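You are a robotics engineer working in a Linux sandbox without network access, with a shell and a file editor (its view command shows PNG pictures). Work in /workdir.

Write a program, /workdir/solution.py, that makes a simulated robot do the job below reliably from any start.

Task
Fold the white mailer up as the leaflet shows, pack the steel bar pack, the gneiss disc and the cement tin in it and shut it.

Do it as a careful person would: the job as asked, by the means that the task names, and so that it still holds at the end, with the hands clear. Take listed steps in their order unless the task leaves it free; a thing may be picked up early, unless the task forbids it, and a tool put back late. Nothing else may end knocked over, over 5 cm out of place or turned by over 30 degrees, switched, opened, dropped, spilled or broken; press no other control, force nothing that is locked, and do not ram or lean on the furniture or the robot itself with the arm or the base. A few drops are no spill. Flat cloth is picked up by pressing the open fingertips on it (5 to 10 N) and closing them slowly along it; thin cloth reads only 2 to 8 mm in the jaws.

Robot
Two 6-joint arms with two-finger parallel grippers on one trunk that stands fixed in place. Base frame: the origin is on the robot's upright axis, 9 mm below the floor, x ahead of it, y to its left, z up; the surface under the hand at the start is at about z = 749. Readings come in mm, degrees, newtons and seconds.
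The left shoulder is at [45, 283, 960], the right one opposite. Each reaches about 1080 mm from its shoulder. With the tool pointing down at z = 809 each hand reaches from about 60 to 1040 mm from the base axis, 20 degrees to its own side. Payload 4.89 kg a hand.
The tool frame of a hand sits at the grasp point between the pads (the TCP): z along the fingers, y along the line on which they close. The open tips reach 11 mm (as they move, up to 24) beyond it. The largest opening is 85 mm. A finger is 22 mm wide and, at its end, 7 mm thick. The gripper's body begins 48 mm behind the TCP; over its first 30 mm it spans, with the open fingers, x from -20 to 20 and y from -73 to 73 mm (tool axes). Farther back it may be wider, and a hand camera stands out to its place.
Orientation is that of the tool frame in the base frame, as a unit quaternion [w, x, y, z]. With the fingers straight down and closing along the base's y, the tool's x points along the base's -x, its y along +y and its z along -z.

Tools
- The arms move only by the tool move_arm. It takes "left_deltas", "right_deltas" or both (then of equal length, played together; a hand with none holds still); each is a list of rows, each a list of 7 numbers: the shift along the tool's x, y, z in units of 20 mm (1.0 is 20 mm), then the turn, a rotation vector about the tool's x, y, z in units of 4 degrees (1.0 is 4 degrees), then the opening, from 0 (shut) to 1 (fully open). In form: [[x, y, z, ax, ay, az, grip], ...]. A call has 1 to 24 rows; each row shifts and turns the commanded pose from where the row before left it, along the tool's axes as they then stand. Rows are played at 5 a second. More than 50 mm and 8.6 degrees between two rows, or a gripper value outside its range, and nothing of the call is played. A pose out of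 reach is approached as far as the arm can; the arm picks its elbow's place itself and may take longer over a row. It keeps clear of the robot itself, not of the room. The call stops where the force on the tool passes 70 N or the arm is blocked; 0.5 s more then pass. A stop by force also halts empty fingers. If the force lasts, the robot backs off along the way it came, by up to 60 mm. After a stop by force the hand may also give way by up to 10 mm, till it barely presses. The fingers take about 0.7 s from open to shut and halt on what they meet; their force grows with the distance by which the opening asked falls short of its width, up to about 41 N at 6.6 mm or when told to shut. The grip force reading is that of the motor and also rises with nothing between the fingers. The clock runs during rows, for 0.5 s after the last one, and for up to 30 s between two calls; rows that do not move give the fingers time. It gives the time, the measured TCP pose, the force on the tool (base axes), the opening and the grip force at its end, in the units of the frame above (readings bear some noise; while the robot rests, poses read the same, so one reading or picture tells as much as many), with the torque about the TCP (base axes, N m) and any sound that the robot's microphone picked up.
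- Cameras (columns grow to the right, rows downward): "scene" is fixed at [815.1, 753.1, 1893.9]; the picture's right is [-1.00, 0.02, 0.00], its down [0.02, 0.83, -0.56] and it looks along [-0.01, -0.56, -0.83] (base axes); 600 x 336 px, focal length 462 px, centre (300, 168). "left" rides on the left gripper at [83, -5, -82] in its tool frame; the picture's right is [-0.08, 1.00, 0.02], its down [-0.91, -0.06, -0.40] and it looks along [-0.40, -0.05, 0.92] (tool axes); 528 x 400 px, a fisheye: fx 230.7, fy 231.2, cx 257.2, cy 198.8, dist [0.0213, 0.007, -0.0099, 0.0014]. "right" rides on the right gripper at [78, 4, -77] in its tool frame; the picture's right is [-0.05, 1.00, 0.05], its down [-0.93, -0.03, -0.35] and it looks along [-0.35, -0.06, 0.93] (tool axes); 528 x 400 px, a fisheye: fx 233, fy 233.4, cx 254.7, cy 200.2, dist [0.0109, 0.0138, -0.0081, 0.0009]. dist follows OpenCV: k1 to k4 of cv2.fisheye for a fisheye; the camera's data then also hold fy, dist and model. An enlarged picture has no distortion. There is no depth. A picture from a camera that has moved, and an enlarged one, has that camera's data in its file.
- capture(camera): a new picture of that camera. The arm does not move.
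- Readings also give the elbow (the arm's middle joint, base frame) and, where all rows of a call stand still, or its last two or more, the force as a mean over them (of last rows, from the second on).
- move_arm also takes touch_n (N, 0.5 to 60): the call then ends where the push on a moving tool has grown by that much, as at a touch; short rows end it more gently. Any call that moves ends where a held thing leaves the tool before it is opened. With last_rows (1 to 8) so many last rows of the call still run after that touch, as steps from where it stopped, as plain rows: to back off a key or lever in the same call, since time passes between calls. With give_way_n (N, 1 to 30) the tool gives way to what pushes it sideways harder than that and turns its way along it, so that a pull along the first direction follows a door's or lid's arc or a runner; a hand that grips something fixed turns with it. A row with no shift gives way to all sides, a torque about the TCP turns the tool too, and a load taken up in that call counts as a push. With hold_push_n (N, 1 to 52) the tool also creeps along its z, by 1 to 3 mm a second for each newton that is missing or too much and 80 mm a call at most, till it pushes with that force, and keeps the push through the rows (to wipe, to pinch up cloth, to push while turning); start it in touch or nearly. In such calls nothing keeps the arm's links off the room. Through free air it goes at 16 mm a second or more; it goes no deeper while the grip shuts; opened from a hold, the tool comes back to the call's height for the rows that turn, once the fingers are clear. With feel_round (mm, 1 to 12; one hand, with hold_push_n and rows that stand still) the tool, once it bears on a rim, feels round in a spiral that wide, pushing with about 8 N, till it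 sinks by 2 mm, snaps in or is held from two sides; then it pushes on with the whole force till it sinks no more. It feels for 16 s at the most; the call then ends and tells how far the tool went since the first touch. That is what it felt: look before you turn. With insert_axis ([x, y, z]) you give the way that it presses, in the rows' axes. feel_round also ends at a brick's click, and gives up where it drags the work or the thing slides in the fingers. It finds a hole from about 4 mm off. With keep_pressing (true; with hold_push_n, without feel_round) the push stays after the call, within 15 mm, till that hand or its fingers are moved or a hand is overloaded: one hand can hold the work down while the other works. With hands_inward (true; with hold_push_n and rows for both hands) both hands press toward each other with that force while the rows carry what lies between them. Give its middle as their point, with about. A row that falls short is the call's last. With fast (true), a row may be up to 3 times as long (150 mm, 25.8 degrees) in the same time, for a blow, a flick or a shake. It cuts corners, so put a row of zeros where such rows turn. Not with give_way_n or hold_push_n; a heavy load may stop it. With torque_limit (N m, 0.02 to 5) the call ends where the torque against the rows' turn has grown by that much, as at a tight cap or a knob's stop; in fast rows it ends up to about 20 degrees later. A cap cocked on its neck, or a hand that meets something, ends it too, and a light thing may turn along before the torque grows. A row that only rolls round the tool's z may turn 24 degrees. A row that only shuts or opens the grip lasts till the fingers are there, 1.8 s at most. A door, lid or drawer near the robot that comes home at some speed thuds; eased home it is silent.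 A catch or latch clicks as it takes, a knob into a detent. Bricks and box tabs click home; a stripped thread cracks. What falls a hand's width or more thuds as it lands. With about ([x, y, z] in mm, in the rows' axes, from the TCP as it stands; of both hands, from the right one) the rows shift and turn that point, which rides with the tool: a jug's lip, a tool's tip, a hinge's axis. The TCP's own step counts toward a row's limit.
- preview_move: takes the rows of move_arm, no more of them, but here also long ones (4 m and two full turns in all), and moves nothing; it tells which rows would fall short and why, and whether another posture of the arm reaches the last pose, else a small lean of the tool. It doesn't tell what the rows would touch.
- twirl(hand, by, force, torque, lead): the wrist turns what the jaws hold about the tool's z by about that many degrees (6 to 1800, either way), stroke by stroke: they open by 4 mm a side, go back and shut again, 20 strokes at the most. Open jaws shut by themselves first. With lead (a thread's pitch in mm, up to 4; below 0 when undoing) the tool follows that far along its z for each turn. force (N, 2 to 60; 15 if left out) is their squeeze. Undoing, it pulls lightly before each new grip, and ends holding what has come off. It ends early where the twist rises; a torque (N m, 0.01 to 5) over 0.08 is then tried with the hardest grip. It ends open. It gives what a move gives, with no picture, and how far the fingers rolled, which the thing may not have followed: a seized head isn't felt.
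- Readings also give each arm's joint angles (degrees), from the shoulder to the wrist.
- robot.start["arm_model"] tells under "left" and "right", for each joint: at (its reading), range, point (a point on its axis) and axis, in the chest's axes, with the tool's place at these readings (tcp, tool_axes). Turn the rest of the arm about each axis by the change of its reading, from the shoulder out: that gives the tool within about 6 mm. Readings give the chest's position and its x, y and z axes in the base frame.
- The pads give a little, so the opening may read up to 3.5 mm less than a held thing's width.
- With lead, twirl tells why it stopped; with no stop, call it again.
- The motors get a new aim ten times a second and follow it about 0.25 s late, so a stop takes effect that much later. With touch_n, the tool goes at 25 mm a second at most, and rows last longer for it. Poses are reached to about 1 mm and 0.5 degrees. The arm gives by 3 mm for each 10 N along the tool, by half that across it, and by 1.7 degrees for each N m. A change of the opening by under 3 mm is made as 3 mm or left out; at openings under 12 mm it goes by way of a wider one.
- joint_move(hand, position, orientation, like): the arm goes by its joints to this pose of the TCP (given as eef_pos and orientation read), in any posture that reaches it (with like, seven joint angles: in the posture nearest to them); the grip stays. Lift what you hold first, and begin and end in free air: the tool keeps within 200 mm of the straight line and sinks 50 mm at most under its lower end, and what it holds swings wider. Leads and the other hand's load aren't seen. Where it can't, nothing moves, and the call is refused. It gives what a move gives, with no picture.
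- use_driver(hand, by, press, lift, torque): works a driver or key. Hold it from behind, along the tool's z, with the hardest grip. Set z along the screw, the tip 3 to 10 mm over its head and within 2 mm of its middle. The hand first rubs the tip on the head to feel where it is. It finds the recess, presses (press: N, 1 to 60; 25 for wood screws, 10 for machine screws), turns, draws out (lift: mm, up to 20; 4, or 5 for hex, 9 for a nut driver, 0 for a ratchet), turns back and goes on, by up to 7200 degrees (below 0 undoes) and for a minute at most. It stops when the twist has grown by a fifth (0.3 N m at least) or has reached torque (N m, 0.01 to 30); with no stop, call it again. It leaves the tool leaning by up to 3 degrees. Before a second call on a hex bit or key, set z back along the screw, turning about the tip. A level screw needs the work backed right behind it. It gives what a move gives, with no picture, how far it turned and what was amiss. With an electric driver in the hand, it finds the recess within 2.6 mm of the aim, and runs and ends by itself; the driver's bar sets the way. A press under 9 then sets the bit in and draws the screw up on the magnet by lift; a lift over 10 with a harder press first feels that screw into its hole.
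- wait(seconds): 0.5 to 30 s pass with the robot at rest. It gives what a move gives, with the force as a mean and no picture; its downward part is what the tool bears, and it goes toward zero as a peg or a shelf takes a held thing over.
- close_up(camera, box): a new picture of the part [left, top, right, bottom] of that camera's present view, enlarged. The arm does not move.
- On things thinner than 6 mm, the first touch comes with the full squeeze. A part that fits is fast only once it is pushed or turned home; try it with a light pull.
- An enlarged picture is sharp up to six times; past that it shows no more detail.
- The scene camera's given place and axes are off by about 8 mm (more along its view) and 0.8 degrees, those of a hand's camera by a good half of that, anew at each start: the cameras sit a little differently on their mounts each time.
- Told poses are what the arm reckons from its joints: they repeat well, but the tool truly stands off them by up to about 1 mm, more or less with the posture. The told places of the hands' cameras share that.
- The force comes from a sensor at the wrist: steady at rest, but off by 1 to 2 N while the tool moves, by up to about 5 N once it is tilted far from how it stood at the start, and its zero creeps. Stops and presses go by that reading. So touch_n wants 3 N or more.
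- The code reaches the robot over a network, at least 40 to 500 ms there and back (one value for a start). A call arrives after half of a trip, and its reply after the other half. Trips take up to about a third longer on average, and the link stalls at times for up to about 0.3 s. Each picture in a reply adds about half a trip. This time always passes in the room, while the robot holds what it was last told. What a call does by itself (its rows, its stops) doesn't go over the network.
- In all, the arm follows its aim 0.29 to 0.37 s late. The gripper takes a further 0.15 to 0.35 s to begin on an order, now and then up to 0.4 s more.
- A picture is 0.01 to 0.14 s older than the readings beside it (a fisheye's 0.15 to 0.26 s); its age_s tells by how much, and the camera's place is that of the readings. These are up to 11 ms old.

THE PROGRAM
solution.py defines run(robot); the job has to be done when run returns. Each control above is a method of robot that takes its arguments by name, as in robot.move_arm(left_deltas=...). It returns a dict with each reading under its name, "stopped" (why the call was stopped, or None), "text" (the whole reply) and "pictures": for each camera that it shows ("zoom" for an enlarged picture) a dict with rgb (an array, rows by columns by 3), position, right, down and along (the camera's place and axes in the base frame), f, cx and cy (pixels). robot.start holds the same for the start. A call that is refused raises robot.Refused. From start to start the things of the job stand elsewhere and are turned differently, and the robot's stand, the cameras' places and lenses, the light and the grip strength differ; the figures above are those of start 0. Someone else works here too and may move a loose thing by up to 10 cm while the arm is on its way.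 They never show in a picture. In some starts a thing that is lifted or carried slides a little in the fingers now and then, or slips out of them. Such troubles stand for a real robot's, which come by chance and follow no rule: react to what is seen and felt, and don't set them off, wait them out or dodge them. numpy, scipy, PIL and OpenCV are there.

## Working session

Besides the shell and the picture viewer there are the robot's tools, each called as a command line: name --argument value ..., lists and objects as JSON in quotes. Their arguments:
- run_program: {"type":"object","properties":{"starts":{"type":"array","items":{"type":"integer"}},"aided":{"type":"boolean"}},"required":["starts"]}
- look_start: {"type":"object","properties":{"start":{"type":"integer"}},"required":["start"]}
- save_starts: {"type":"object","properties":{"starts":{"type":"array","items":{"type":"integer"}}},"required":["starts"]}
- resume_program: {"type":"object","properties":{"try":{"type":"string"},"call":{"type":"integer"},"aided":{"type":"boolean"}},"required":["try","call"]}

Start 0 reads:
clock: 0.0
left_eef_pos: [507.8, 235.1, 1018.4]
left_orientation: [0.0, 0.001, 1.0, 0.0]
left_wrist_force: [0.0, 0.0, 0.0]
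left_wrist_torque: [0.0, 0.0, 0.0]
left_grip_width: 85.1
left_grip_force: 0.0
left_joint angles: [6.4, -0.8, 0.0, 109.3, 108.5, 90.0, 6.3]
left_elbow: [52.8, 414.1, 1384.9]
right_eef_pos: [536.7, -161.8, 1057.8]
right_orientation: [0.0, 0.0, 1.0, 0.0]
right_wrist_force: [0.0, 0.0, 0.0]
right_wrist_torque: [0.0, 0.0, 0.0]
right_grip_width: 85.1
right_grip_force: 0.0
right_joint angles: [14.1, 5.7, 0.0, 96.6, 102.3, 90.0, 14.1]
right_elbow: [99.0, -403.0, 1382.9]
chest position: [-0.1, -0.2, 960.0]
chest axes: [[1.0, 0.0001, 0.0], [-0.0001, 1.0, 0.0], [0.0, 0.0, 1.0]]
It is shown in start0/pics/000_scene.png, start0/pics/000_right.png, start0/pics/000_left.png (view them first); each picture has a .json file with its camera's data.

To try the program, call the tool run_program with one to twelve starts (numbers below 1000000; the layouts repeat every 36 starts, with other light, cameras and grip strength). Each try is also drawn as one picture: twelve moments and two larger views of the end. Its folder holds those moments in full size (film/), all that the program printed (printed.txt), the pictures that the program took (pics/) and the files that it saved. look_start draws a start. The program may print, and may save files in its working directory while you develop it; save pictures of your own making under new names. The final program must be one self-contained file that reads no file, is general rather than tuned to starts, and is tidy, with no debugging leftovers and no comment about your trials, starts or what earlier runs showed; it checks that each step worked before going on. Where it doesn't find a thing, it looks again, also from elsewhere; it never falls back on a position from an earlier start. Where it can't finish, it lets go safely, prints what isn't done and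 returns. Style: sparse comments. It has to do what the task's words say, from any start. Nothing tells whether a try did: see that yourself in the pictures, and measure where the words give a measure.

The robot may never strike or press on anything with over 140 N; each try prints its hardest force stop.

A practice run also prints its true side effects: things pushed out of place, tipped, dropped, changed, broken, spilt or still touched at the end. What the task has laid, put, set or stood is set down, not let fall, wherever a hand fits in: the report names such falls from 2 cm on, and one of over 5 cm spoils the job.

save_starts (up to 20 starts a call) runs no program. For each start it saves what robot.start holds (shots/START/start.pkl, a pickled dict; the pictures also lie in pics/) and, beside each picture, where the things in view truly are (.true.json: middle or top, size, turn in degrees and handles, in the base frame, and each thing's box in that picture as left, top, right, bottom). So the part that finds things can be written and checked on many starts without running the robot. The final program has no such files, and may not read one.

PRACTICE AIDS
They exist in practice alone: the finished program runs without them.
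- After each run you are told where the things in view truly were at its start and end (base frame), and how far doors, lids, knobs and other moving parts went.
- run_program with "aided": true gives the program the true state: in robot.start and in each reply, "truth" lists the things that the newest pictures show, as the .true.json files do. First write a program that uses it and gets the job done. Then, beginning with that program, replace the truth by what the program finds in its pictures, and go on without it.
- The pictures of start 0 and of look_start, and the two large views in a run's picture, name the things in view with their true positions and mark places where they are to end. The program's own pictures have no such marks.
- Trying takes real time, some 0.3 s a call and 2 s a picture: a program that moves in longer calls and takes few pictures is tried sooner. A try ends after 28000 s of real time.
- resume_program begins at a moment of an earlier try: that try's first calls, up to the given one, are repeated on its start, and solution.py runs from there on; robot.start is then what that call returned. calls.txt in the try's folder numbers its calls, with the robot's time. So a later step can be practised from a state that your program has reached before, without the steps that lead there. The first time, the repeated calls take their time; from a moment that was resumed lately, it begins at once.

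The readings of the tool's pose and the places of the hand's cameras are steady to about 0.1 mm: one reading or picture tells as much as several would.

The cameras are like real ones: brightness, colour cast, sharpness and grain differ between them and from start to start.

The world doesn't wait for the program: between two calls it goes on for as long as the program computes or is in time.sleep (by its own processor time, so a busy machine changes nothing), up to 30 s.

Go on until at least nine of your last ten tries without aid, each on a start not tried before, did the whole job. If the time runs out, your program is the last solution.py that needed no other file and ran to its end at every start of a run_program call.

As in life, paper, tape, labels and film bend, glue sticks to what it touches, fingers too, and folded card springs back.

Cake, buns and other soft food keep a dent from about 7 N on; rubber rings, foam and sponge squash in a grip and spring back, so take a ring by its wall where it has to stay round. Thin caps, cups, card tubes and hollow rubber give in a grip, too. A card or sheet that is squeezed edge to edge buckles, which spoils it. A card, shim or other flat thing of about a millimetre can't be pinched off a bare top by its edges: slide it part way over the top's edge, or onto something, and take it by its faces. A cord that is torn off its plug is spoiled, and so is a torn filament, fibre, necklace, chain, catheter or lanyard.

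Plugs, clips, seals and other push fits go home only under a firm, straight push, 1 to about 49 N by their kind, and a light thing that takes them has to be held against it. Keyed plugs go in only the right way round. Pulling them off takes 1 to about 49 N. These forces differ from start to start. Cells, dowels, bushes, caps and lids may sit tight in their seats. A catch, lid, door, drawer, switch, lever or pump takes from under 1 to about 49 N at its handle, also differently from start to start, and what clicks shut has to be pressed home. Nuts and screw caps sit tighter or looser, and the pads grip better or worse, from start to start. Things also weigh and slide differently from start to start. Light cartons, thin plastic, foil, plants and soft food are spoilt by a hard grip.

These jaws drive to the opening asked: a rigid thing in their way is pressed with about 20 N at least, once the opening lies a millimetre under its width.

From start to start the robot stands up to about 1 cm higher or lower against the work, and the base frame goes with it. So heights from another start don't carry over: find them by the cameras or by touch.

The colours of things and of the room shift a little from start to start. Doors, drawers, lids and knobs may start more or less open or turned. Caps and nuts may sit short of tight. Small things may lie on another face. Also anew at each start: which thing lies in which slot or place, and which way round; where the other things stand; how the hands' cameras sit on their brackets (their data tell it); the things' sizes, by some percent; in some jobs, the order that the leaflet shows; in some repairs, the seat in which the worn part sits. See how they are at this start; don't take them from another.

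```bash
cd /workdir; ls -laR . | head -50; cat start0/pics/*.json; nproc; free -g; python3 -c "import cv2, scipy, numpy; print(cv2.__version__, scipy.__version__, numpy.__version__)"
```

```text
.:
total 16
drwxr-xr-x  4 agent agent 4096 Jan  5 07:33 .
drwxr-xr-x 22 root  root  4096 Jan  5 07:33 ..
drwxr-xr-x  2 agent agent 4096 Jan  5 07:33 pics
drwxr-xr-x  3 agent agent 4096 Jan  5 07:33 start0

./pics:
total 8
drwxr-xr-x 2 agent agent 4096 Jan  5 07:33 .
drwxr-xr-x 4 agent agent 4096 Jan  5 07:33 ..

./start0:
total 12
drwxr-xr-x 3 agent agent 4096 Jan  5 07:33 .
drwxr-xr-x 4 agent agent 4096 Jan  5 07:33 ..
drwxr-xr-x 2 agent agent 4096 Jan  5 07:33 pics

./start0/pics:
total 940
drwxr-xr-x 2 agent agent   4096 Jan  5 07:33 .
drwxr-xr-x 3 agent agent   4096 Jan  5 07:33 ..
-rw-r--r-- 1 agent agent    273 Jan  1  1970 000_left.json
-rw-r--r-- 1 agent agent 330113 Jan  1  1970 000_left.png
-rw-r--r-- 1 agent agent    274 Jan  1  1970 000_right.json
-rw-r--r-- 1 agent agent 304778 Jan  1  1970 000_right.png
-rw-r--r-- 1 agent agent    194 Jan  1  1970 000_scene.json
-rw-r--r-- 1 agent agent 300460 Jan  1  1970 000_scene.png
{"position": [424.3, 230.2, 1099.4], "right": [0.0783, 0.9968, -0.0174], "down": [0.9143, -0.0649, 0.3997], "along": [0.3973, -0.0472, -0.9165], "f": 230.7, "cx": 257.2, "cy": 198.8, "fy": 231.2, "dist": [0.0213, 0.007, -0.0099, 0.0014], "model": "fisheye", "age_s": 0.181}{"position": [460.0, -158.0, 1135.4], "right": [0.0497, 0.9977, -0.0464], "down": [0.9348, -0.0302, 0.3539], "along": [0.3517, -0.061, -0.9341], "f": 233.0, "cx": 254.7, "cy": 200.2, "fy": 233.4, "dist": [0.0109, 0.0138, -0.0081, 0.0009], "model": "fisheye", "age_s": 0.158}{"position": [815.1, 753.1, 1893.9], "right": [-0.9997, 0.0226, 0.0], "down": [0.0187, 0.8303, -0.557], "along":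 [-0.0126, -0.5568, -0.8305], "f": 461.6, "cx": 300.0, "cy": 168.0, "age_s": 0.06}2
               total        used        free      shared  buff/cache   available
Mem:               3           0           3           0           0           3
Swap:              0           0           0
4.12.0 1.16.1 2.3.5
```

View /workdir/start0/pics/000_scene.png

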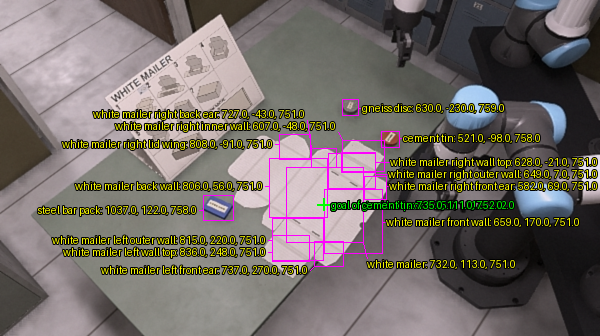

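View /workdir/start0/pics/000_right.png

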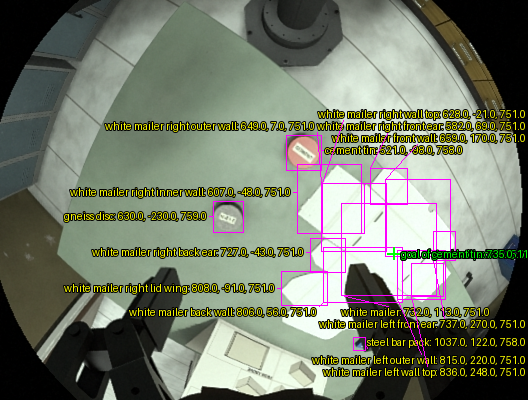

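View /workdir/start0/pics/000_left.png

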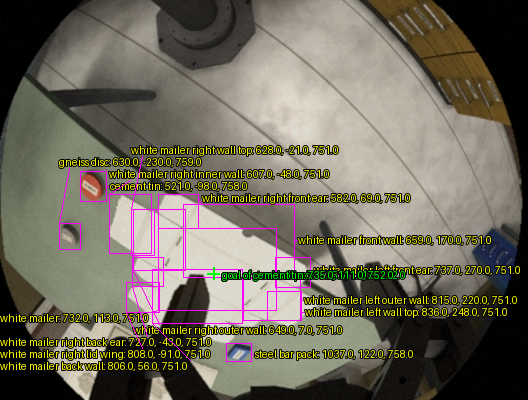

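save_starts --starts '[0,1,2,3,4,5,6,7,8,9,10,11,12,13,14,15,16,17,18,19]'

```text
shots/0: start.pkl, pics/000_scene.true.json, pics/000_right.true.json, pics/000_left.true.json
shots/1: start.pkl, pics/000_scene.true.json, pics/000_right.true.json, pics/000_left.true.json
shots/2: start.pkl, pics/000_scene.true.json, pics/000_right.true.json, pics/000_left.true.json
shots/3: start.pkl, pics/000_scene.true.json, pics/000_right.true.json, pics/000_left.true.json
shots/4: start.pkl, pics/000_scene.true.json, pics/000_right.true.json, pics/000_left.true.json
shots/5: start.pkl, pics/000_scene.true.json, pics/000_right.true.json, pics/000_left.true.json
shots/6: start.pkl, pics/000_scene.true.json, pics/000_right.true.json, pics/000_left.true.json
shots/7: start.pkl, pics/000_scene.true.json, pics/000_right.true.json, pics/000_left.true.json
shots/8: start.pkl, pics/000_scene.true.json, pics/000_right.true.json, pics/000_left.true.json
shots/9: start.pkl, pics/000_scene.true.json, pics/000_right.true.json, pics/000_left.true.json
shots/10: start.pkl, pics/000_scene.true.json, pics/000_right.true.json, pics/000_left.true.json
shots/11: start.pkl, pics/000_scene.true.json, pics/000_right.true.json, pics/000_left.true.json
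shots/12: start.pkl, pics/000_scene.true.json, pics/000_right.true.json, pics/000_left.true.json
shots/13: start.pkl, pics/000_scene.true.json, pics/000_right.true.json, pics/000_left.true.json
shots/14: start.pkl, pics/000_scene.true.json, pics/000_right.true.json, pics/000_left.true.json
shots/15: start.pkl, pics/000_scene.true.json, pics/000_right.true.json, pics/000_left.true.json
shots/16: start.pkl, pics/000_scene.true.json, pics/000_right.true.json, pics/000_left.true.json
shots/17: start.pkl, pics/000_scene.true.json, pics/000_right.true.json, pics/000_left.true.json
shots/18: start.pkl, pics/000_scene.true.json, pics/000_right.true.json, pics/000_left.true.json
shots/19: start.pkl, pics/000_scene.true.json, pics/000_right.true.json, pics/000_left.true.json
```

```bash
cd /workdir; ls -R shots/0; cat shots/0/pics/*scene.true.json
```

```text
shots/0:
pics
start.pkl

shots/0/pics:
000_left.json
000_left.png
000_left.true.json
000_right.json
000_right.png
000_right.true.json
000_scene.json
000_scene.png
000_scene.true.json
{"time_s": 0.0, "things": [{"name": "white mailer", "centre": [732.0, 113.0, 751.0], "size": [206.0, 123.0, 3.0], "yaw": -128.0, "tilt": 0, "foot_top_z": [749.0, 752.0], "box": [286, 167, 363, 242]}, {"name": "steel bar pack", "centre": [1037.0, 122.0, 758.0], "size": [72.0, 46.0, 17.0], "yaw": 152.0, "tilt": 0, "foot_top_z": [749.0, 766.0], "box": [203, 195, 233, 220]}, {"name": "white mailer inside", "top": [735.0, 111.0, 752.0], "size": [162.0, 96.0], "yaw": -128.0}, {"name": "gneiss disc", "centre": [630.0, -230.0, 759.0], "size": [52.0, 52.0, 19.0], "yaw": 66.0, "tilt": 0, "foot_top_z": [749.0, 769.0], "box": [342, 99, 358, 115]}, {"name": "cement tin", "centre": [521.0, -98.0, 758.0], "size": [54.0, 54.0, 18.0], "yaw": 52.0, "tilt": 0, "foot_top_z":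 [749.0, 767.0], "box": [381, 131, 399, 147]}, {"name": "white mailer front wall", "centre": [659.0, 170.0, 751.0], "moves": "turns", "axis": [0.61, 0.79, 0.0], "pivot": [683.0, 151.0, 751.0], "now": 0.0, "shut_open": [90.0, 0.0], "box": [324, 189, 382, 253]}, {"name": "white mailer right front ear", "centre": [582.0, 69.0, 751.0], "handles": [[571.0, 49.0, 751.0]], "moves": "turns", "axis": [-0.79, 0.61, 0.0], "pivot": [597.0, 92.0, 751.0], "now": -0.0, "shut_open": [90.0, 0.0], "box": [364, 176, 386, 199]}, {"name": "white mailer right inner wall", "centre": [607.0, -48.0, 751.0], "handles": [[593.0, -66.0, 751.0]], "moves": "turns", "axis": [-0.79, 0.61, 0.0], "pivot": [626.0, -23.0, 751.0], "now": 0.0, "shut_open": [90.0, 0.0], "box": [342, 140, 384, 171]}, {"name": "white mailer right wall top", "centre": [628.0, -21.0, 751.0], "moves": "turns", "axis": [-0.79, 0.61, 0.0], "pivot": [630.0, -18.0, 751.0], "now": 0.0, "shut_open": [90.0, 0.0], "box": [341, 152, 375, 172]}, {"name": "white mailer left front ear", "centre": [737.0, 270.0, 751.0], "handles": [[754.0, 285.0, 751.0]], "moves": "turns", "axis": [0.79, -0.61, 0.0], "pivot": [719.0, 250.0, 751.0], "now": -0.0, "shut_open": [90.0, 0.0], "box": [314, 241, 343, 266]}, {"name": "white mailer right outer wall", "centre": [649.0, 7.0, 751.0], "moves": "turns", "axis": [-0.79, 0.61, 0.0], "pivot": [669.0, 32.0, 751.0], "now": 0.0, "shut_open": [90.0, 0.0], "box": [328, 153, 375, 188]}, {"name": "white mailer right back ear", "centre": [727.0, -43.0, 751.0], "handles": [[710.0, -58.0, 751.0]], "moves": "turns", "axis": [-0.79, 0.61, 0.0], "pivot": [745.0, -23.0, 751.0], "now": 0.0, "shut_open": [90.0, 0.0], "box": [311, 148, 336, 167]}, {"name": "white mailer left outer wall", "centre": [815.0, 220.0, 751.0], "moves":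 "turns", "axis": [0.79, -0.61, 0.0], "pivot": [795.0, 195.0, 751.0], "now": 0.0, "shut_open": [90.0, 0.0], "box": [272, 218, 323, 260]}, {"name": "white mailer right lid wing", "centre": [808.0, -91.0, 751.0], "handles": [[804.0, -117.0, 751.0]], "moves": "turns", "axis": [-0.79, 0.61, 0.0], "pivot": [820.0, -71.0, 751.0], "now": 0.0, "shut_open": [90.0, 0.0], "box": [279, 134, 310, 159]}, {"name": "white mailer left wall top", "centre": [836.0, 248.0, 751.0], "moves": "turns", "axis": [0.79, -0.61, 0.0], "pivot": [834.0, 245.0, 751.0], "now": 0.0, "shut_open": [90.0, 0.0], "box": [272, 235, 309, 261]}, {"name": "white mailer back wall", "centre": [806.0, 56.0, 751.0], "moves": "turns", "axis": [-0.61, -0.79, 0.0], "pivot": [781.0, 76.0, 751.0], "now": -0.0, "shut_open": [90.0, 0.0], "box": [269, 158, 327, 217]}]}
```

```bash
cd /workdir; cat > /tmp/a.py <<'E'
import pickle, json, cv2, numpy as np
s=pickle.load(open('shots/0/start.pkl','rb'))
for k,v in s.items():
    if k=='pictures':
        for c,p in v.items(): print(c,{a:(b.shape if a=='rgb' else b) for a,b in p.items()})
    else: print(k,v)
ims=[]
for i in range(20):
    s=pickle.load(open(f'shots/{i}/start.pkl','rb'))
    ims.append(s['pictures']['scene']['rgb'][:,:,::-1])
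    print(i,s['pictures']['scene']['rgb'].shape, s['pictures']['scene']['position'])
cv2.imwrite('/tmp/s0.png',cv2.resize(ims[0],None,fx=3,fy=3,interpolation=cv2.INTER_CUBIC))
cv2.imwrite('/tmp/m0.png',np.vstack([np.hstack(ims[r*3:r*3+3]) for r in range(4)]))
E
python3 /tmp/a.py
```

```text
stopped None
text clock: 0.0
left_eef_pos: [507.8, 235.1, 1018.4]
left_orientation: [0.0, 0.001, 1.0, 0.0]
left_wrist_force: [0.0, 0.0, 0.0]
left_wrist_torque: [0.0, 0.0, 0.0]
left_grip_width: 85.1
left_grip_force: 0.0
left_joint angles: [6.4, -0.8, 0.0, 109.3, 108.5, 90.0, 6.3]
left_elbow: [52.8, 414.1, 1384.9]
right_eef_pos: [536.7, -161.8, 1057.8]
right_orientation: [0.0, 0.0, 1.0, 0.0]
right_wrist_force: [0.0, 0.0, 0.0]
right_wrist_torque: [0.0, 0.0, 0.0]
right_grip_width: 85.1
right_grip_force: 0.0
right_joint angles: [14.1, 5.7, 0.0, 96.6, 102.3, 90.0, 14.1]
right_elbow: [99.0, -403.0, 1382.9]
chest position: [-0.1, -0.2, 960.0]
chest axes: [[1.0, 0.0001, 0.0], [-0.0001, 1.0, 0.0], [0.0, 0.0, 1.0]]
clock 0.0
left_eef_pos [507.8, 235.1, 1018.4]
left_orientation [0.0, 0.001, 1.0, 0.0]
left_wrist_force [0.0, 0.0, 0.0]
left_wrist_torque [0.0, 0.0, 0.0]
left_grip_width 85.1
left_grip_force 0.0
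left_joint angles [6.4, -0.8, 0.0, 109.3, 108.5, 90.0, 6.3]
left_elbow [52.8, 414.1, 1384.9]
right_eef_pos [536.7, -161.8, 1057.8]
right_orientation [0.0, 0.0, 1.0, 0.0]
right_wrist_force [0.0, 0.0, 0.0]
right_wrist_torque [0.0, 0.0, 0.0]
right_grip_width 85.1
right_grip_force 0.0
right_joint angles [14.1, 5.7, 0.0, 96.6, 102.3, 90.0, 14.1]
right_elbow [99.0, -403.0, 1382.9]
chest position [-0.1, -0.2, 960.0]
chest axes [[1.0, 0.0001, 0.0], [-0.0001, 1.0, 0.0], [0.0, 0.0, 1.0]]
scene {'position': array([ 815.1,  753.1, 1893.9]), 'right': array([-0.9997,  0.0226,  0.    ]), 'down': array([ 0.0187,  0.8303, -0.557 ]), 'along': array([-0.0126, -0.5568, -0.8305]), 'f': 461.6, 'cx': 300.0, 'cy': 168.0, 'age_s': 0.06, 'rgb': (336, 600, 3)}
right {'position': array([ 460. , -158. , 1135.4]), 'right': array([ 0.0497,  0.9977, -0.0464]), 'down': array([ 0.9348, -0.0302,  0.3539]), 'along': array([ 0.3517, -0.061 , -0.9341]), 'f': 233.0, 'cx': 254.7, 'cy': 200.2, 'fy': 233.4, 'dist': array([ 0.0109,  0.0138, -0.0081,  0.0009]), 'model': 'fisheye', 'age_s': 0.158, 'rgb': (400, 528, 3)}
left {'position': array([ 424.3,  230.2, 1099.4]), 'right': array([ 0.0783,  0.9968, -0.0174]), 'down': array([ 0.9143, -0.0649,  0.3997]), 'along': array([ 0.3973, -0.0472, -0.9165]), 'f': 230.7, 'cx': 257.2, 'cy': 198.8, 'fy': 231.2, 'dist': array([ 0.0213,  0.007 , -0.0099,  0.0014]), 'model': 'fisheye', 'age_s': 0.181, 'rgb': (400, 528, 3)}
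arm_model {'left': {'at': [6.36, -0.81, 0.0, 109.33, 108.52, 90.01, 6.27], 'range': [[-170.0, 170.0], [-95.0, 112.0], [0.0, 0.0], [2.0, 164.0], [-66.0, 273.0], [-170.0, 170.0], [-175.0, 175.0]], 'point': [[60.0, 420.0, 0.0], [44.7, 282.8, 0.0], [44.7, 282.8, 0.0], [53.2, 413.7, 425.0], [422.7, 372.5, 300.5], [408.6, 246.3, 300.5], [508.0, 235.2, 200.5]], 'axis': [[0.0, 0.0, -1.0], [0.1108, 0.9938, 0.0], [0.0, 0.0, 0.0], [0.1108, 0.9938, 0.0], [-0.1108, -0.9938, 0.0], [0.9938, -0.1108, 0.0001], [-0.0001, -0.0002, 1.0]], 'slides': [False, False, False, False, False, False, False], 'tcp': [508.0, 235.3, 58.4], 'tool_axes': [[-1.0, 0.0017, -0.0001], [0.0017, 1.0, 0.0002], [0.0001, 0.0002, -1.0]]}, 'right': {'at': [14.12, 5.68, 0.0, 96.56, 102.28, 90.0, 14.11], 'range': [[-170.0, 170.0], [-95.0, 112.0], [0.0, 0.0], [2.0, 164.0], [-66.0, 273.0], [-170.0, 170.0], [-175.0, 175.0]], 'point': [[60.0, -420.0, 0.0], [26.3, -286.2, 0.0], [26.3, -286.2, 0.0], [99.1, -403.0, 422.9], [470.6, -309.5, 339.8], [439.6, -186.4, 339.8], [536.6, -161.9, 239.9]], 'axis': [[0.0, 0.0, 1.0], [-0.2439, 0.9698, 0.0], [0.0, 0.0, 0.0], [-0.2439, 0.9698, 0.0], [0.2439, -0.9698, 0.0], [-0.9698, -0.2439, -0.0006], [0.0006, 0.0002, -1.0]], 'slides': [False, False, False, False, False, False, False], 'tcp': [536.7, -161.9, 97.8], 'tool_axes': [[-1.0, -0.0002, -0.0006], [-0.0002, 1.0, 0.0002], [0.0006, 0.0002, -1.0]]}}
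0 (336, 600, 3) [ 815.1  753.1 1893.9]
1 (336, 600, 3) [ 924.9  702.  1426.6]
2 (336, 600, 3) [ 633.2 1096.  1344.1]
3 (336, 600, 3) [1038.5  524.  1587.6]
4 (336, 600, 3) [ 899.2  665.2 1623.1]
5 (336, 600, 3) [ 868.1  939.3 1390.2]
6 (336, 600, 3) [ -12.3 -157.7 1370.6]
7 (336, 600, 3) [ 215.3 1414.7 1601. ]
8 (336, 600, 3) [ 876.5  764.2 1415.6]
9 (336, 600, 3) [-154.6  -37.1 1850.2]
10 (336, 600, 3) [ 880.   809.6 1641.7]
11 (336, 600, 3) [1036.   789.2 1510.1]
12 (336, 600, 3) [1083.5  475.4 1502. ]
13 (336, 600, 3) [ 996.7  820.3 1356.2]
14 (336, 600, 3) [1261.9  443.7 1405.7]
15 (336, 600, 3) [ 454.7 1110.6 1423.2]
16 (336, 600, 3) [ 620.5  875.1 1424.7]
17 (336, 600, 3) [ 944.7  557.7 1637.8]
18 (336, 600, 3) [ 750.9  738.9 1614.6]
19 (336, 600, 3) [ 2.216e+02 -4.000e-01  1.626e+03]
```

View /tmp/s0.png

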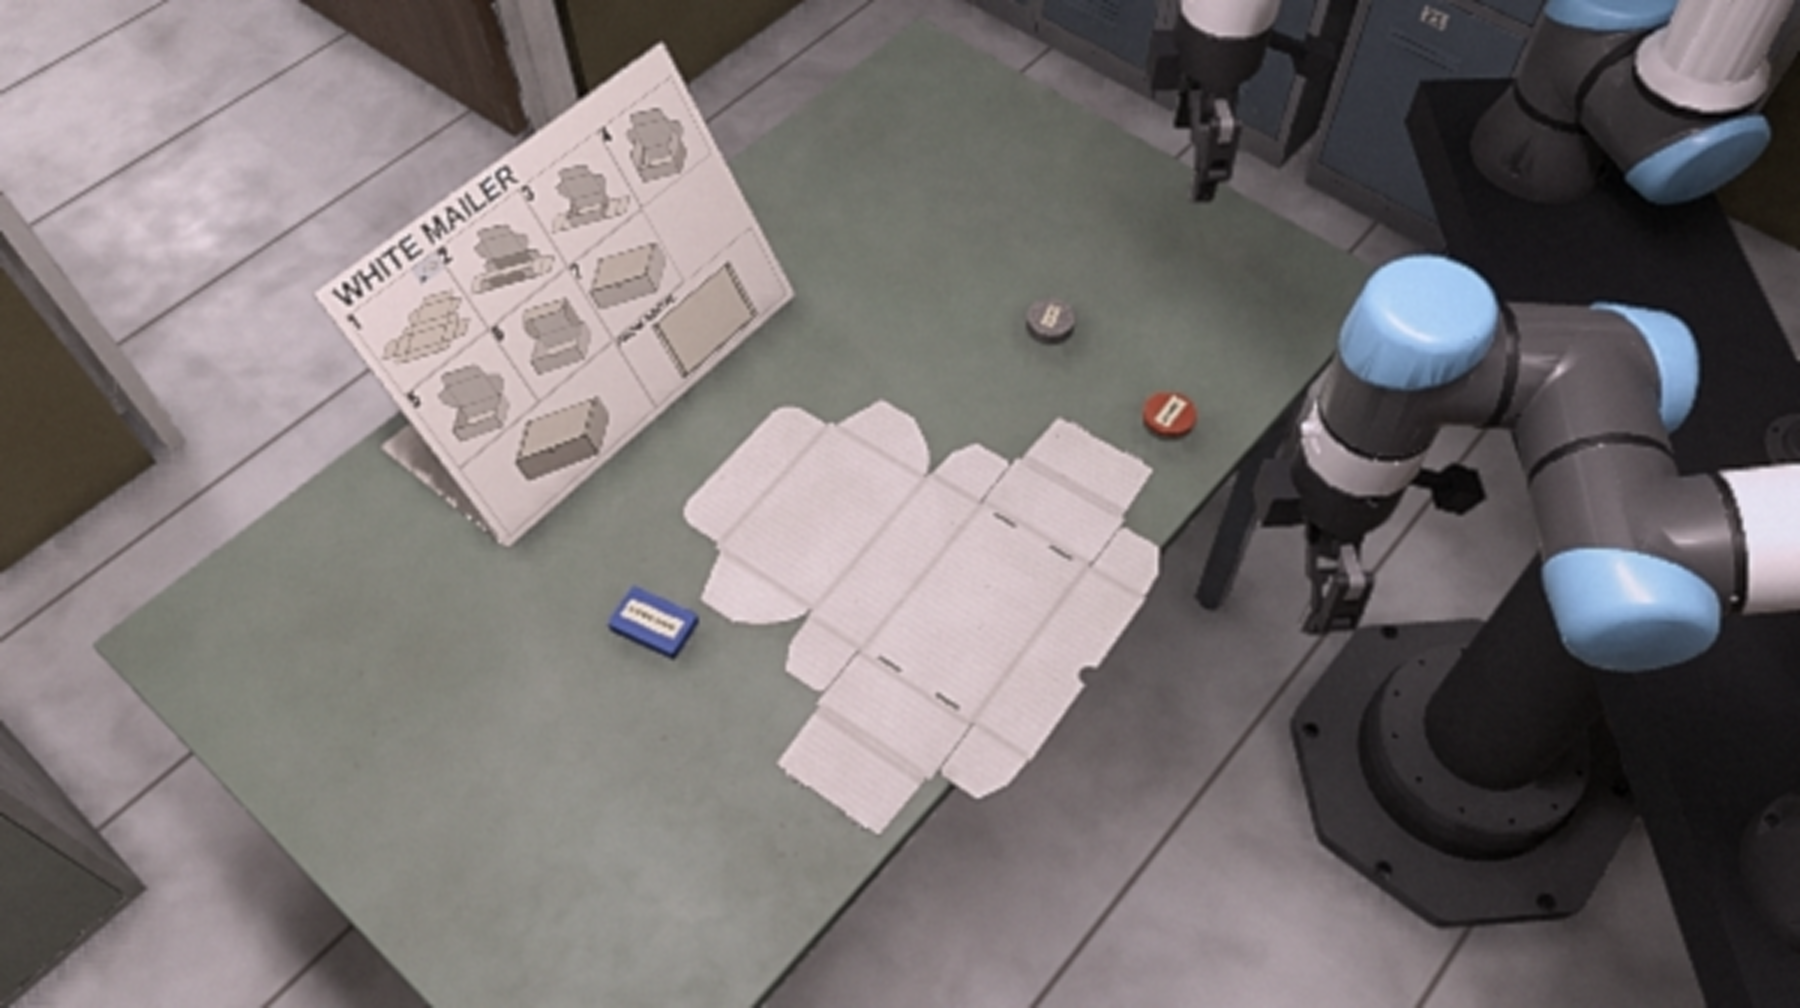

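View /tmp/m0.png

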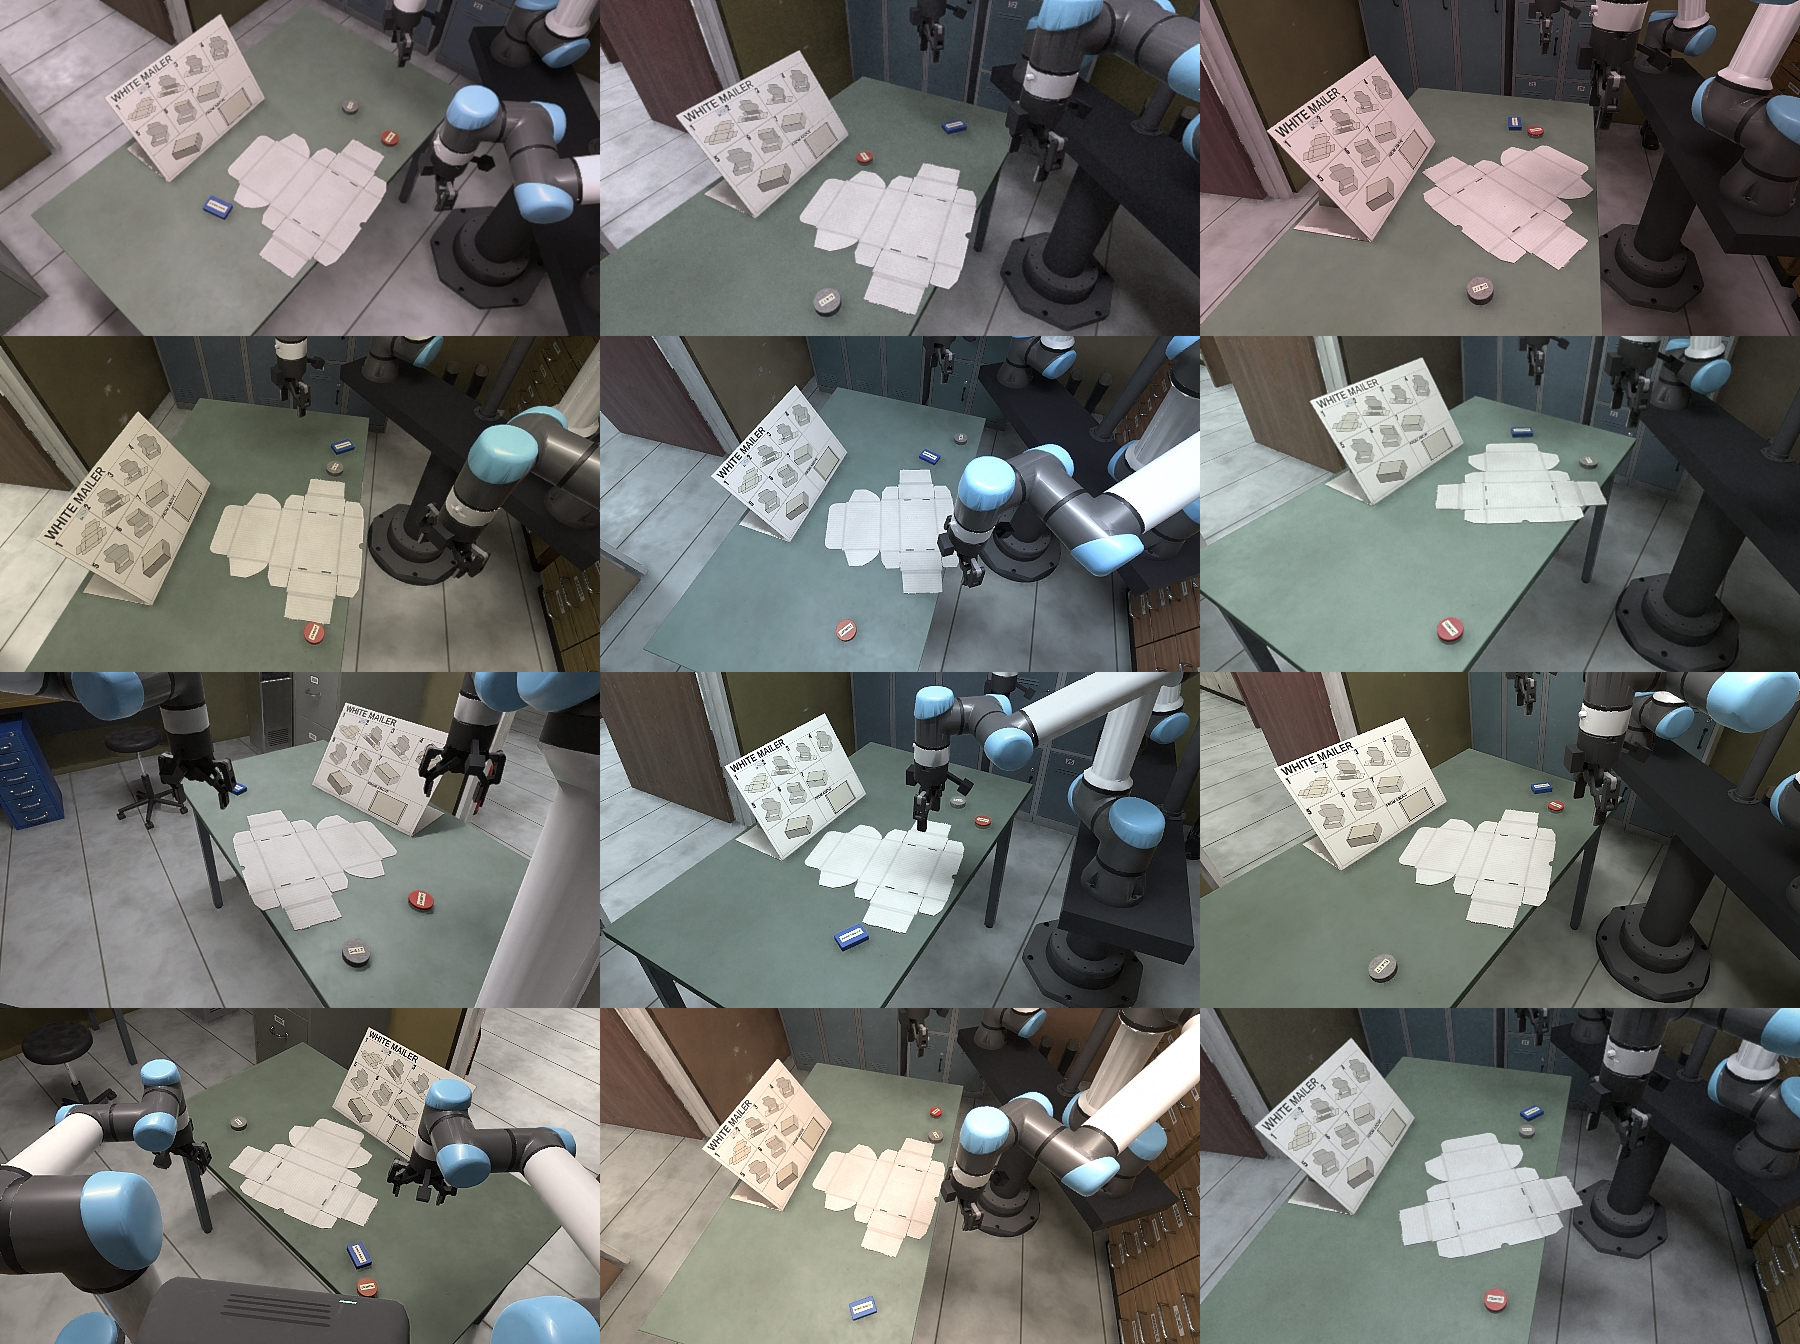

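save_starts --starts '[20,21,22,23,24,25,26,27,28,29,30,31,32,33,34,35]'

```text
shots/20: start.pkl, pics/000_scene.true.json, pics/000_right.true.json, pics/000_left.true.json
shots/21: start.pkl, pics/000_scene.true.json, pics/000_right.true.json, pics/000_left.true.json
shots/22: start.pkl, pics/000_scene.true.json, pics/000_right.true.json, pics/000_left.true.json
shots/23: start.pkl, pics/000_scene.true.json, pics/000_right.true.json, pics/000_left.true.json
shots/24: start.pkl, pics/000_scene.true.json, pics/000_right.true.json, pics/000_left.true.json
shots/25: start.pkl, pics/000_scene.true.json, pics/000_right.true.json, pics/000_left.true.json
shots/26: start.pkl, pics/000_scene.true.json, pics/000_right.true.json, pics/000_left.true.json
shots/27: start.pkl, pics/000_scene.true.json, pics/000_right.true.json, pics/000_left.true.json
shots/28: start.pkl, pics/000_scene.true.json, pics/000_right.true.json, pics/000_left.true.json
shots/29: start.pkl, pics/000_scene.true.json, pics/000_right.true.json, pics/000_left.true.json
shots/30: start.pkl, pics/000_scene.true.json, pics/000_right.true.json, pics/000_left.true.json
shots/31: start.pkl, pics/000_scene.true.json, pics/000_right.true.json, pics/000_left.true.json
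shots/32: start.pkl, pics/000_scene.true.json, pics/000_right.true.json, pics/000_left.true.json
shots/33: start.pkl, pics/000_scene.true.json, pics/000_right.true.json, pics/000_left.true.json
shots/34: start.pkl, pics/000_scene.true.json, pics/000_right.true.json, pics/000_left.true.json
shots/35: start.pkl, pics/000_scene.true.json, pics/000_right.true.json, pics/000_left.true.json
```

```bash
cd /workdir; cat > /tmp/a.py <<'E'
import pickle, json, cv2, numpy as np, glob
ims=[]
for i in range(36):
    T={}
    for f in glob.glob(f'shots/{i}/pics/*.true.json'):
        for t in json.load(open(f))['things']: T[t['name']]=t
    m=T['white mailer']
    print(i,m['centre'],m['size'],m['yaw'],m['foot_top_z'],T.get('white mailer inside',{}).get('size'),'|',*[ (n[:3],[int(a) for a in T[n]['centre'][:2]],[int(a) for a in T[n]['size']]) for n in ('steel bar pack','gneiss disc','cement tin') if n in T], [n for n in T if 'mailer' not in n and n not in ('steel bar pack','gneiss disc','cement tin')])
    s=pickle.load(open(f'shots/{i}/start.pkl','rb'))
    ims.append(s['pictures']['scene']['rgb'][:,:,::-1])
cv2.imwrite('/tmp/m1.png',cv2.resize(np.vstack([np.hstack(ims[12+r*4:12+r*4+4]) for r in range(6)]),None,fx=.75,fy=.75,interpolation=cv2.INTER_AREA))
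E
python3 /tmp/a.py
cat > solution.py <<'E'
import numpy as np, json
def run(robot):
    robot.close_up(camera='scene', box=[100,10,270,185])
    robot.close_up(camera='scene', box=[115,65,195,135])
    robot.close_up(camera='scene', box=[165,25,245,95])
    robot.close_up(camera='scene', box=[135,90,215,165])
    robot.close_up(camera='scene', box=[185,65,265,135])
    robot.close_up(camera='scene', box=[220,125,395,285])
    robot.close_up(camera='scene', box=[250,205,350,285])
    robot.close_up(camera='scene', box=[300,130,400,210])
    print(json.dumps(robot.start['truth']))
E
```

```text
0 [732.0, 113.0, 751.0] [206.0, 123.0, 3.0] -128.0 [749.0, 752.0] [162.0, 96.0] | ('ste', [1037, 122], [72, 46, 17]) ('gne', [630, -230], [52, 52, 19]) ('cem', [521, -98], [54, 54, 18]) []
1 [706.0, 129.0, 745.0] [206.0, 123.0, 3.0] -124.0 [743.0, 746.0] [162.0, 96.0] | ('ste', [457, -246], [74, 48, 18]) ('gne', [957, 282], [55, 55, 19]) ('cem', [787, -160], [50, 50, 19]) []
2 [678.0, 435.0, 746.0] [206.0, 123.0, 3.0] 139.0 [745.0, 748.0] [162.0, 96.0] | ('ste', [639, 37], [67, 43, 16]) ('gne', [692, 694], [51, 51, 19]) ('cem', [570, 90], [55, 55, 18]) []
3 [708.0, 96.0, 736.0] [206.0, 123.0, 3.0] -131.0 [735.0, 738.0] [162.0, 96.0] | ('ste', [419, -183], [72, 46, 16]) ('gne', [506, -109], [58, 58, 17]) ('cem', [865, 309], [50, 50, 18]) []
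4 [685.0, 149.0, 732.0] [206.0, 123.0, 3.0] -104.0 [730.0, 733.0] [162.0, 96.0] | ('ste', [554, -122], [70, 45, 16]) ('gne', [402, -180], [53, 53, 19]) ('cem', [974, 420], [54, 54, 19]) []
5 [702.0, 41.0, 733.0] [206.0, 123.0, 3.0] 177.0 [732.0, 735.0] [162.0, 96.0] | ('ste', [640, -328], [74, 48, 18]) ('gne', [461, -104], [58, 58, 17]) ('cem', [906, 480], [51, 51, 18]) []
6 [677.0, 33.0, 746.0] [206.0, 123.0, 3.0] -148.0 [745.0, 748.0] [162.0, 96.0] | ('ste', [1001, 303], [75, 48, 17]) ('gne', [416, -178], [55, 55, 18]) ('cem', [589, -313], [56, 56, 17]) []
7 [571.0, 498.0, 749.0] [206.0, 123.0, 3.0] -85.0 [748.0, 751.0] [162.0, 96.0] | ('ste', [608, 792], [70, 45, 16]) ('gne', [552, 134], [53, 53, 17]) ('cem', [445, 215], [51, 51, 18]) []
8 [685.0, 41.0, 732.0] [206.0, 123.0, 3.0] -115.0 [731.0, 734.0] [162.0, 96.0] | ('ste', [481, -291], [69, 44, 18]) ('gne', [1019, 319], [56, 56, 17]) ('cem', [472, -162], [54, 54, 18]) []
9 [748.0, 200.0, 748.0] [206.0, 123.0, 3.0] -103.0 [746.0, 749.0] [162.0, 96.0] | ('ste', [537, -21], [69, 45, 18]) ('gne', [944, 479], [57, 57, 18]) ('cem', [445, -59], [53, 53, 19]) []
10 [690.0, 232.0, 732.0] [206.0, 123.0, 3.0] -124.0 [730.0, 733.0] [162.0, 96.0] | ('ste', [901, 571], [66, 43, 18]) ('gne', [496, 38], [57, 57, 19]) ('cem', [450, -85], [49, 49, 19]) []
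11 [793.0, 221.0, 746.0] [206.0, 123.0, 3.0] 171.0 [744.0, 747.0] [162.0, 96.0] | ('ste', [504, -94], [70, 45, 17]) ('gne', [566, -13], [52, 52, 18]) ('cem', [892, 462], [50, 50, 19]) []
12 [745.0, 9.0, 736.0] [206.0, 123.0, 3.0] -132.0 [734.0, 737.0] [162.0, 96.0] | ('ste', [635, -256], [69, 44, 17]) ('gne', [463, -152], [51, 51, 18]) ('cem', [1041, 86], [48, 48, 18]) []
13 [672.0, 128.0, 733.0] [206.0, 123.0, 3.0] -131.0 [732.0, 735.0] [162.0, 96.0] | ('ste', [661, -218], [68, 44, 18]) ('gne', [947, 349], [57, 57, 19]) ('cem', [491, -156], [53, 53, 19]) []
14 [715.0, -80.0, 740.0] [206.0, 123.0, 3.0] -94.0 [739.0, 742.0] [162.0, 96.0] | ('ste', [912, 167], [67, 43, 18]) ('gne', [496, -153], [56, 56, 18]) ('cem', [526, -284], [52, 52, 17]) []
15 [589.0, 433.0, 746.0] [206.0, 123.0, 3.0] -104.0 [744.0, 747.0] [162.0, 96.0] | ('ste', [587, -38], [71, 46, 17]) ('gne', [490, 122], [56, 56, 17]) ('cem', [638, 715], [52, 52, 18]) []
16 [691.0, 150.0, 749.0] [206.0, 123.0, 3.0] -134.0 [747.0, 750.0] [162.0, 96.0] | ('ste', [917, 438], [68, 43, 16]) ('gne', [605, -244], [58, 58, 18]) ('cem', [499, -34], [56, 56, 19]) []
17 [697.0, 30.0, 732.0] [206.0, 123.0, 3.0] -153.0 [731.0, 734.0] [162.0, 96.0] | ('ste', [611, -215], [69, 44, 17]) ('gne', [428, -126], [52, 52, 17]) ('cem', [1094, 265], [49, 49, 18]) []
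18 [717.0, 263.0, 747.0] [206.0, 123.0, 3.0] -119.0 [746.0, 749.0] [162.0, 96.0] | ('ste', [930, 464], [73, 47, 17]) ('gne', [427, -134], [51, 51, 18]) ('cem', [502, -10], [54, 54, 17]) []
19 [706.0, 98.0, 742.0] [206.0, 123.0, 3.0] -92.0 [740.0, 743.0] [162.0, 96.0] | ('ste', [904, 420], [73, 47, 18]) ('gne', [520, -2], [51, 51, 19]) ('cem', [600, -174], [49, 49, 19]) []
20 [713.0, 122.0, 736.0] [206.0, 123.0, 3.0] -177.0 [734.0, 737.0] [162.0, 96.0] | ('ste', [1015, 181], [70, 45, 16]) ('gne', [592, -148], [50, 50, 18]) ('cem', [481, -130], [53, 53, 17]) []
21 [712.0, 178.0, 749.0] [206.0, 123.0, 3.0] -76.0 [748.0, 751.0] [162.0, 96.0] | ('ste', [477, 14], [66, 43, 16]) ('gne', [662, -102], [50, 50, 17]) ('cem', [831, 576], [53, 53, 19]) []
22 [769.0, 111.0, 735.0] [206.0, 123.0, 3.0] -133.0 [734.0, 737.0] [162.0, 96.0] | ('ste', [1012, 154], [70, 45, 17]) ('gne', [522, -216], [54, 54, 19]) ('cem', [489, -123], [51, 51, 18]) []
23 [732.0, 55.0, 745.0] [206.0, 123.0, 3.0] -135.0 [744.0, 747.0] [162.0, 96.0] | ('ste', [632, -252], [65, 42, 18]) ('gne', [1002, 306], [53, 53, 18]) ('cem', [437, -140], [53, 53, 19]) []
24 [718.0, 94.0, 749.0] [206.0, 123.0, 3.0] -144.0 [748.0, 751.0] [162.0, 96.0] | ('ste', [509, -109], [74, 48, 16]) ('gne', [977, 297], [56, 56, 19]) ('cem', [355, -119], [56, 56, 18]) []
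25 [732.0, 237.0, 740.0] [206.0, 123.0, 3.0] -144.0 [738.0, 741.0] [162.0, 96.0] | ('ste', [898, 469], [70, 45, 18]) ('gne', [597, -31], [50, 50, 19]) ('cem', [760, -76], [53, 53, 18]) []
26 [698.0, 99.0, 734.0] [206.0, 123.0, 3.0] -125.0 [732.0, 735.0] [162.0, 96.0] | ('ste', [661, -134], [67, 43, 18]) ('gne', [514, -195], [57, 57, 19]) ('cem', [889, 481], [55, 55, 17]) []
27 [660.0, 388.0, 736.0] [206.0, 123.0, 3.0] -23.0 [734.0, 737.0] [162.0, 96.0] | ('ste', [430, 203], [71, 46, 16]) ('gne', [443, 336], [52, 52, 17]) ('cem', [669, 762], [55, 55, 17]) []
28 [575.0, 359.0, 746.0] [206.0, 123.0, 3.0] -77.0 [745.0, 748.0] [162.0, 96.0] | ('ste', [441, 152], [69, 45, 17]) ('gne', [688, 728], [56, 56, 18]) ('cem', [524, 82], [49, 49, 19]) []
29 [484.0, 442.0, 742.0] [206.0, 123.0, 3.0] -88.0 [741.0, 744.0] [162.0, 96.0] | ('ste', [631, 138], [76, 49, 17]) ('gne', [763, 745], [54, 54, 19]) ('cem', [628, 262], [54, 54, 18]) []
30 [785.0, 368.0, 741.0] [206.0, 123.0, 3.0] 54.0 [740.0, 743.0] [162.0, 96.0] | ('ste', [678, 795], [72, 46, 17]) ('gne', [484, 99], [50, 50, 19]) ('cem', [510, -27], [54, 54, 18]) []
31 [734.0, 306.0, 736.0] [206.0, 123.0, 3.0] -151.0 [735.0, 738.0] [162.0, 96.0] | ('ste', [543, 84], [73, 47, 17]) ('gne', [853, 596], [57, 57, 19]) ('cem', [670, 69], [48, 48, 17]) []
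32 [756.0, 113.0, 737.0] [206.0, 123.0, 3.0] -139.0 [735.0, 738.0] [162.0, 96.0] | ('ste', [703, -116], [73, 47, 16]) ('gne', [529, -115], [53, 53, 19]) ('cem', [882, 423], [52, 52, 17]) []
33 [739.0, 128.0, 737.0] [206.0, 123.0, 3.0] -150.0 [736.0, 739.0] [162.0, 96.0] | ('ste', [961, 316], [67, 43, 17]) ('gne', [545, -269], [57, 57, 19]) ('cem', [470, -115], [53, 53, 19]) []
34 [706.0, 78.0, 734.0] [206.0, 123.0, 3.0] -133.0 [733.0, 736.0] [162.0, 96.0] | ('ste', [501, -215], [70, 45, 16]) ('gne', [573, -170], [50, 50, 17]) ('cem', [1043, 327], [56, 56, 17]) []
35 [595.0, 439.0, 734.0] [206.0, 123.0, 3.0] -57.0 [733.0, 736.0] [162.0, 96.0] | ('ste', [611, 789], [74, 48, 16]) ('gne', [486, 79], [57, 57, 17]) ('cem', [560, 158], [55, 55, 17]) []
```

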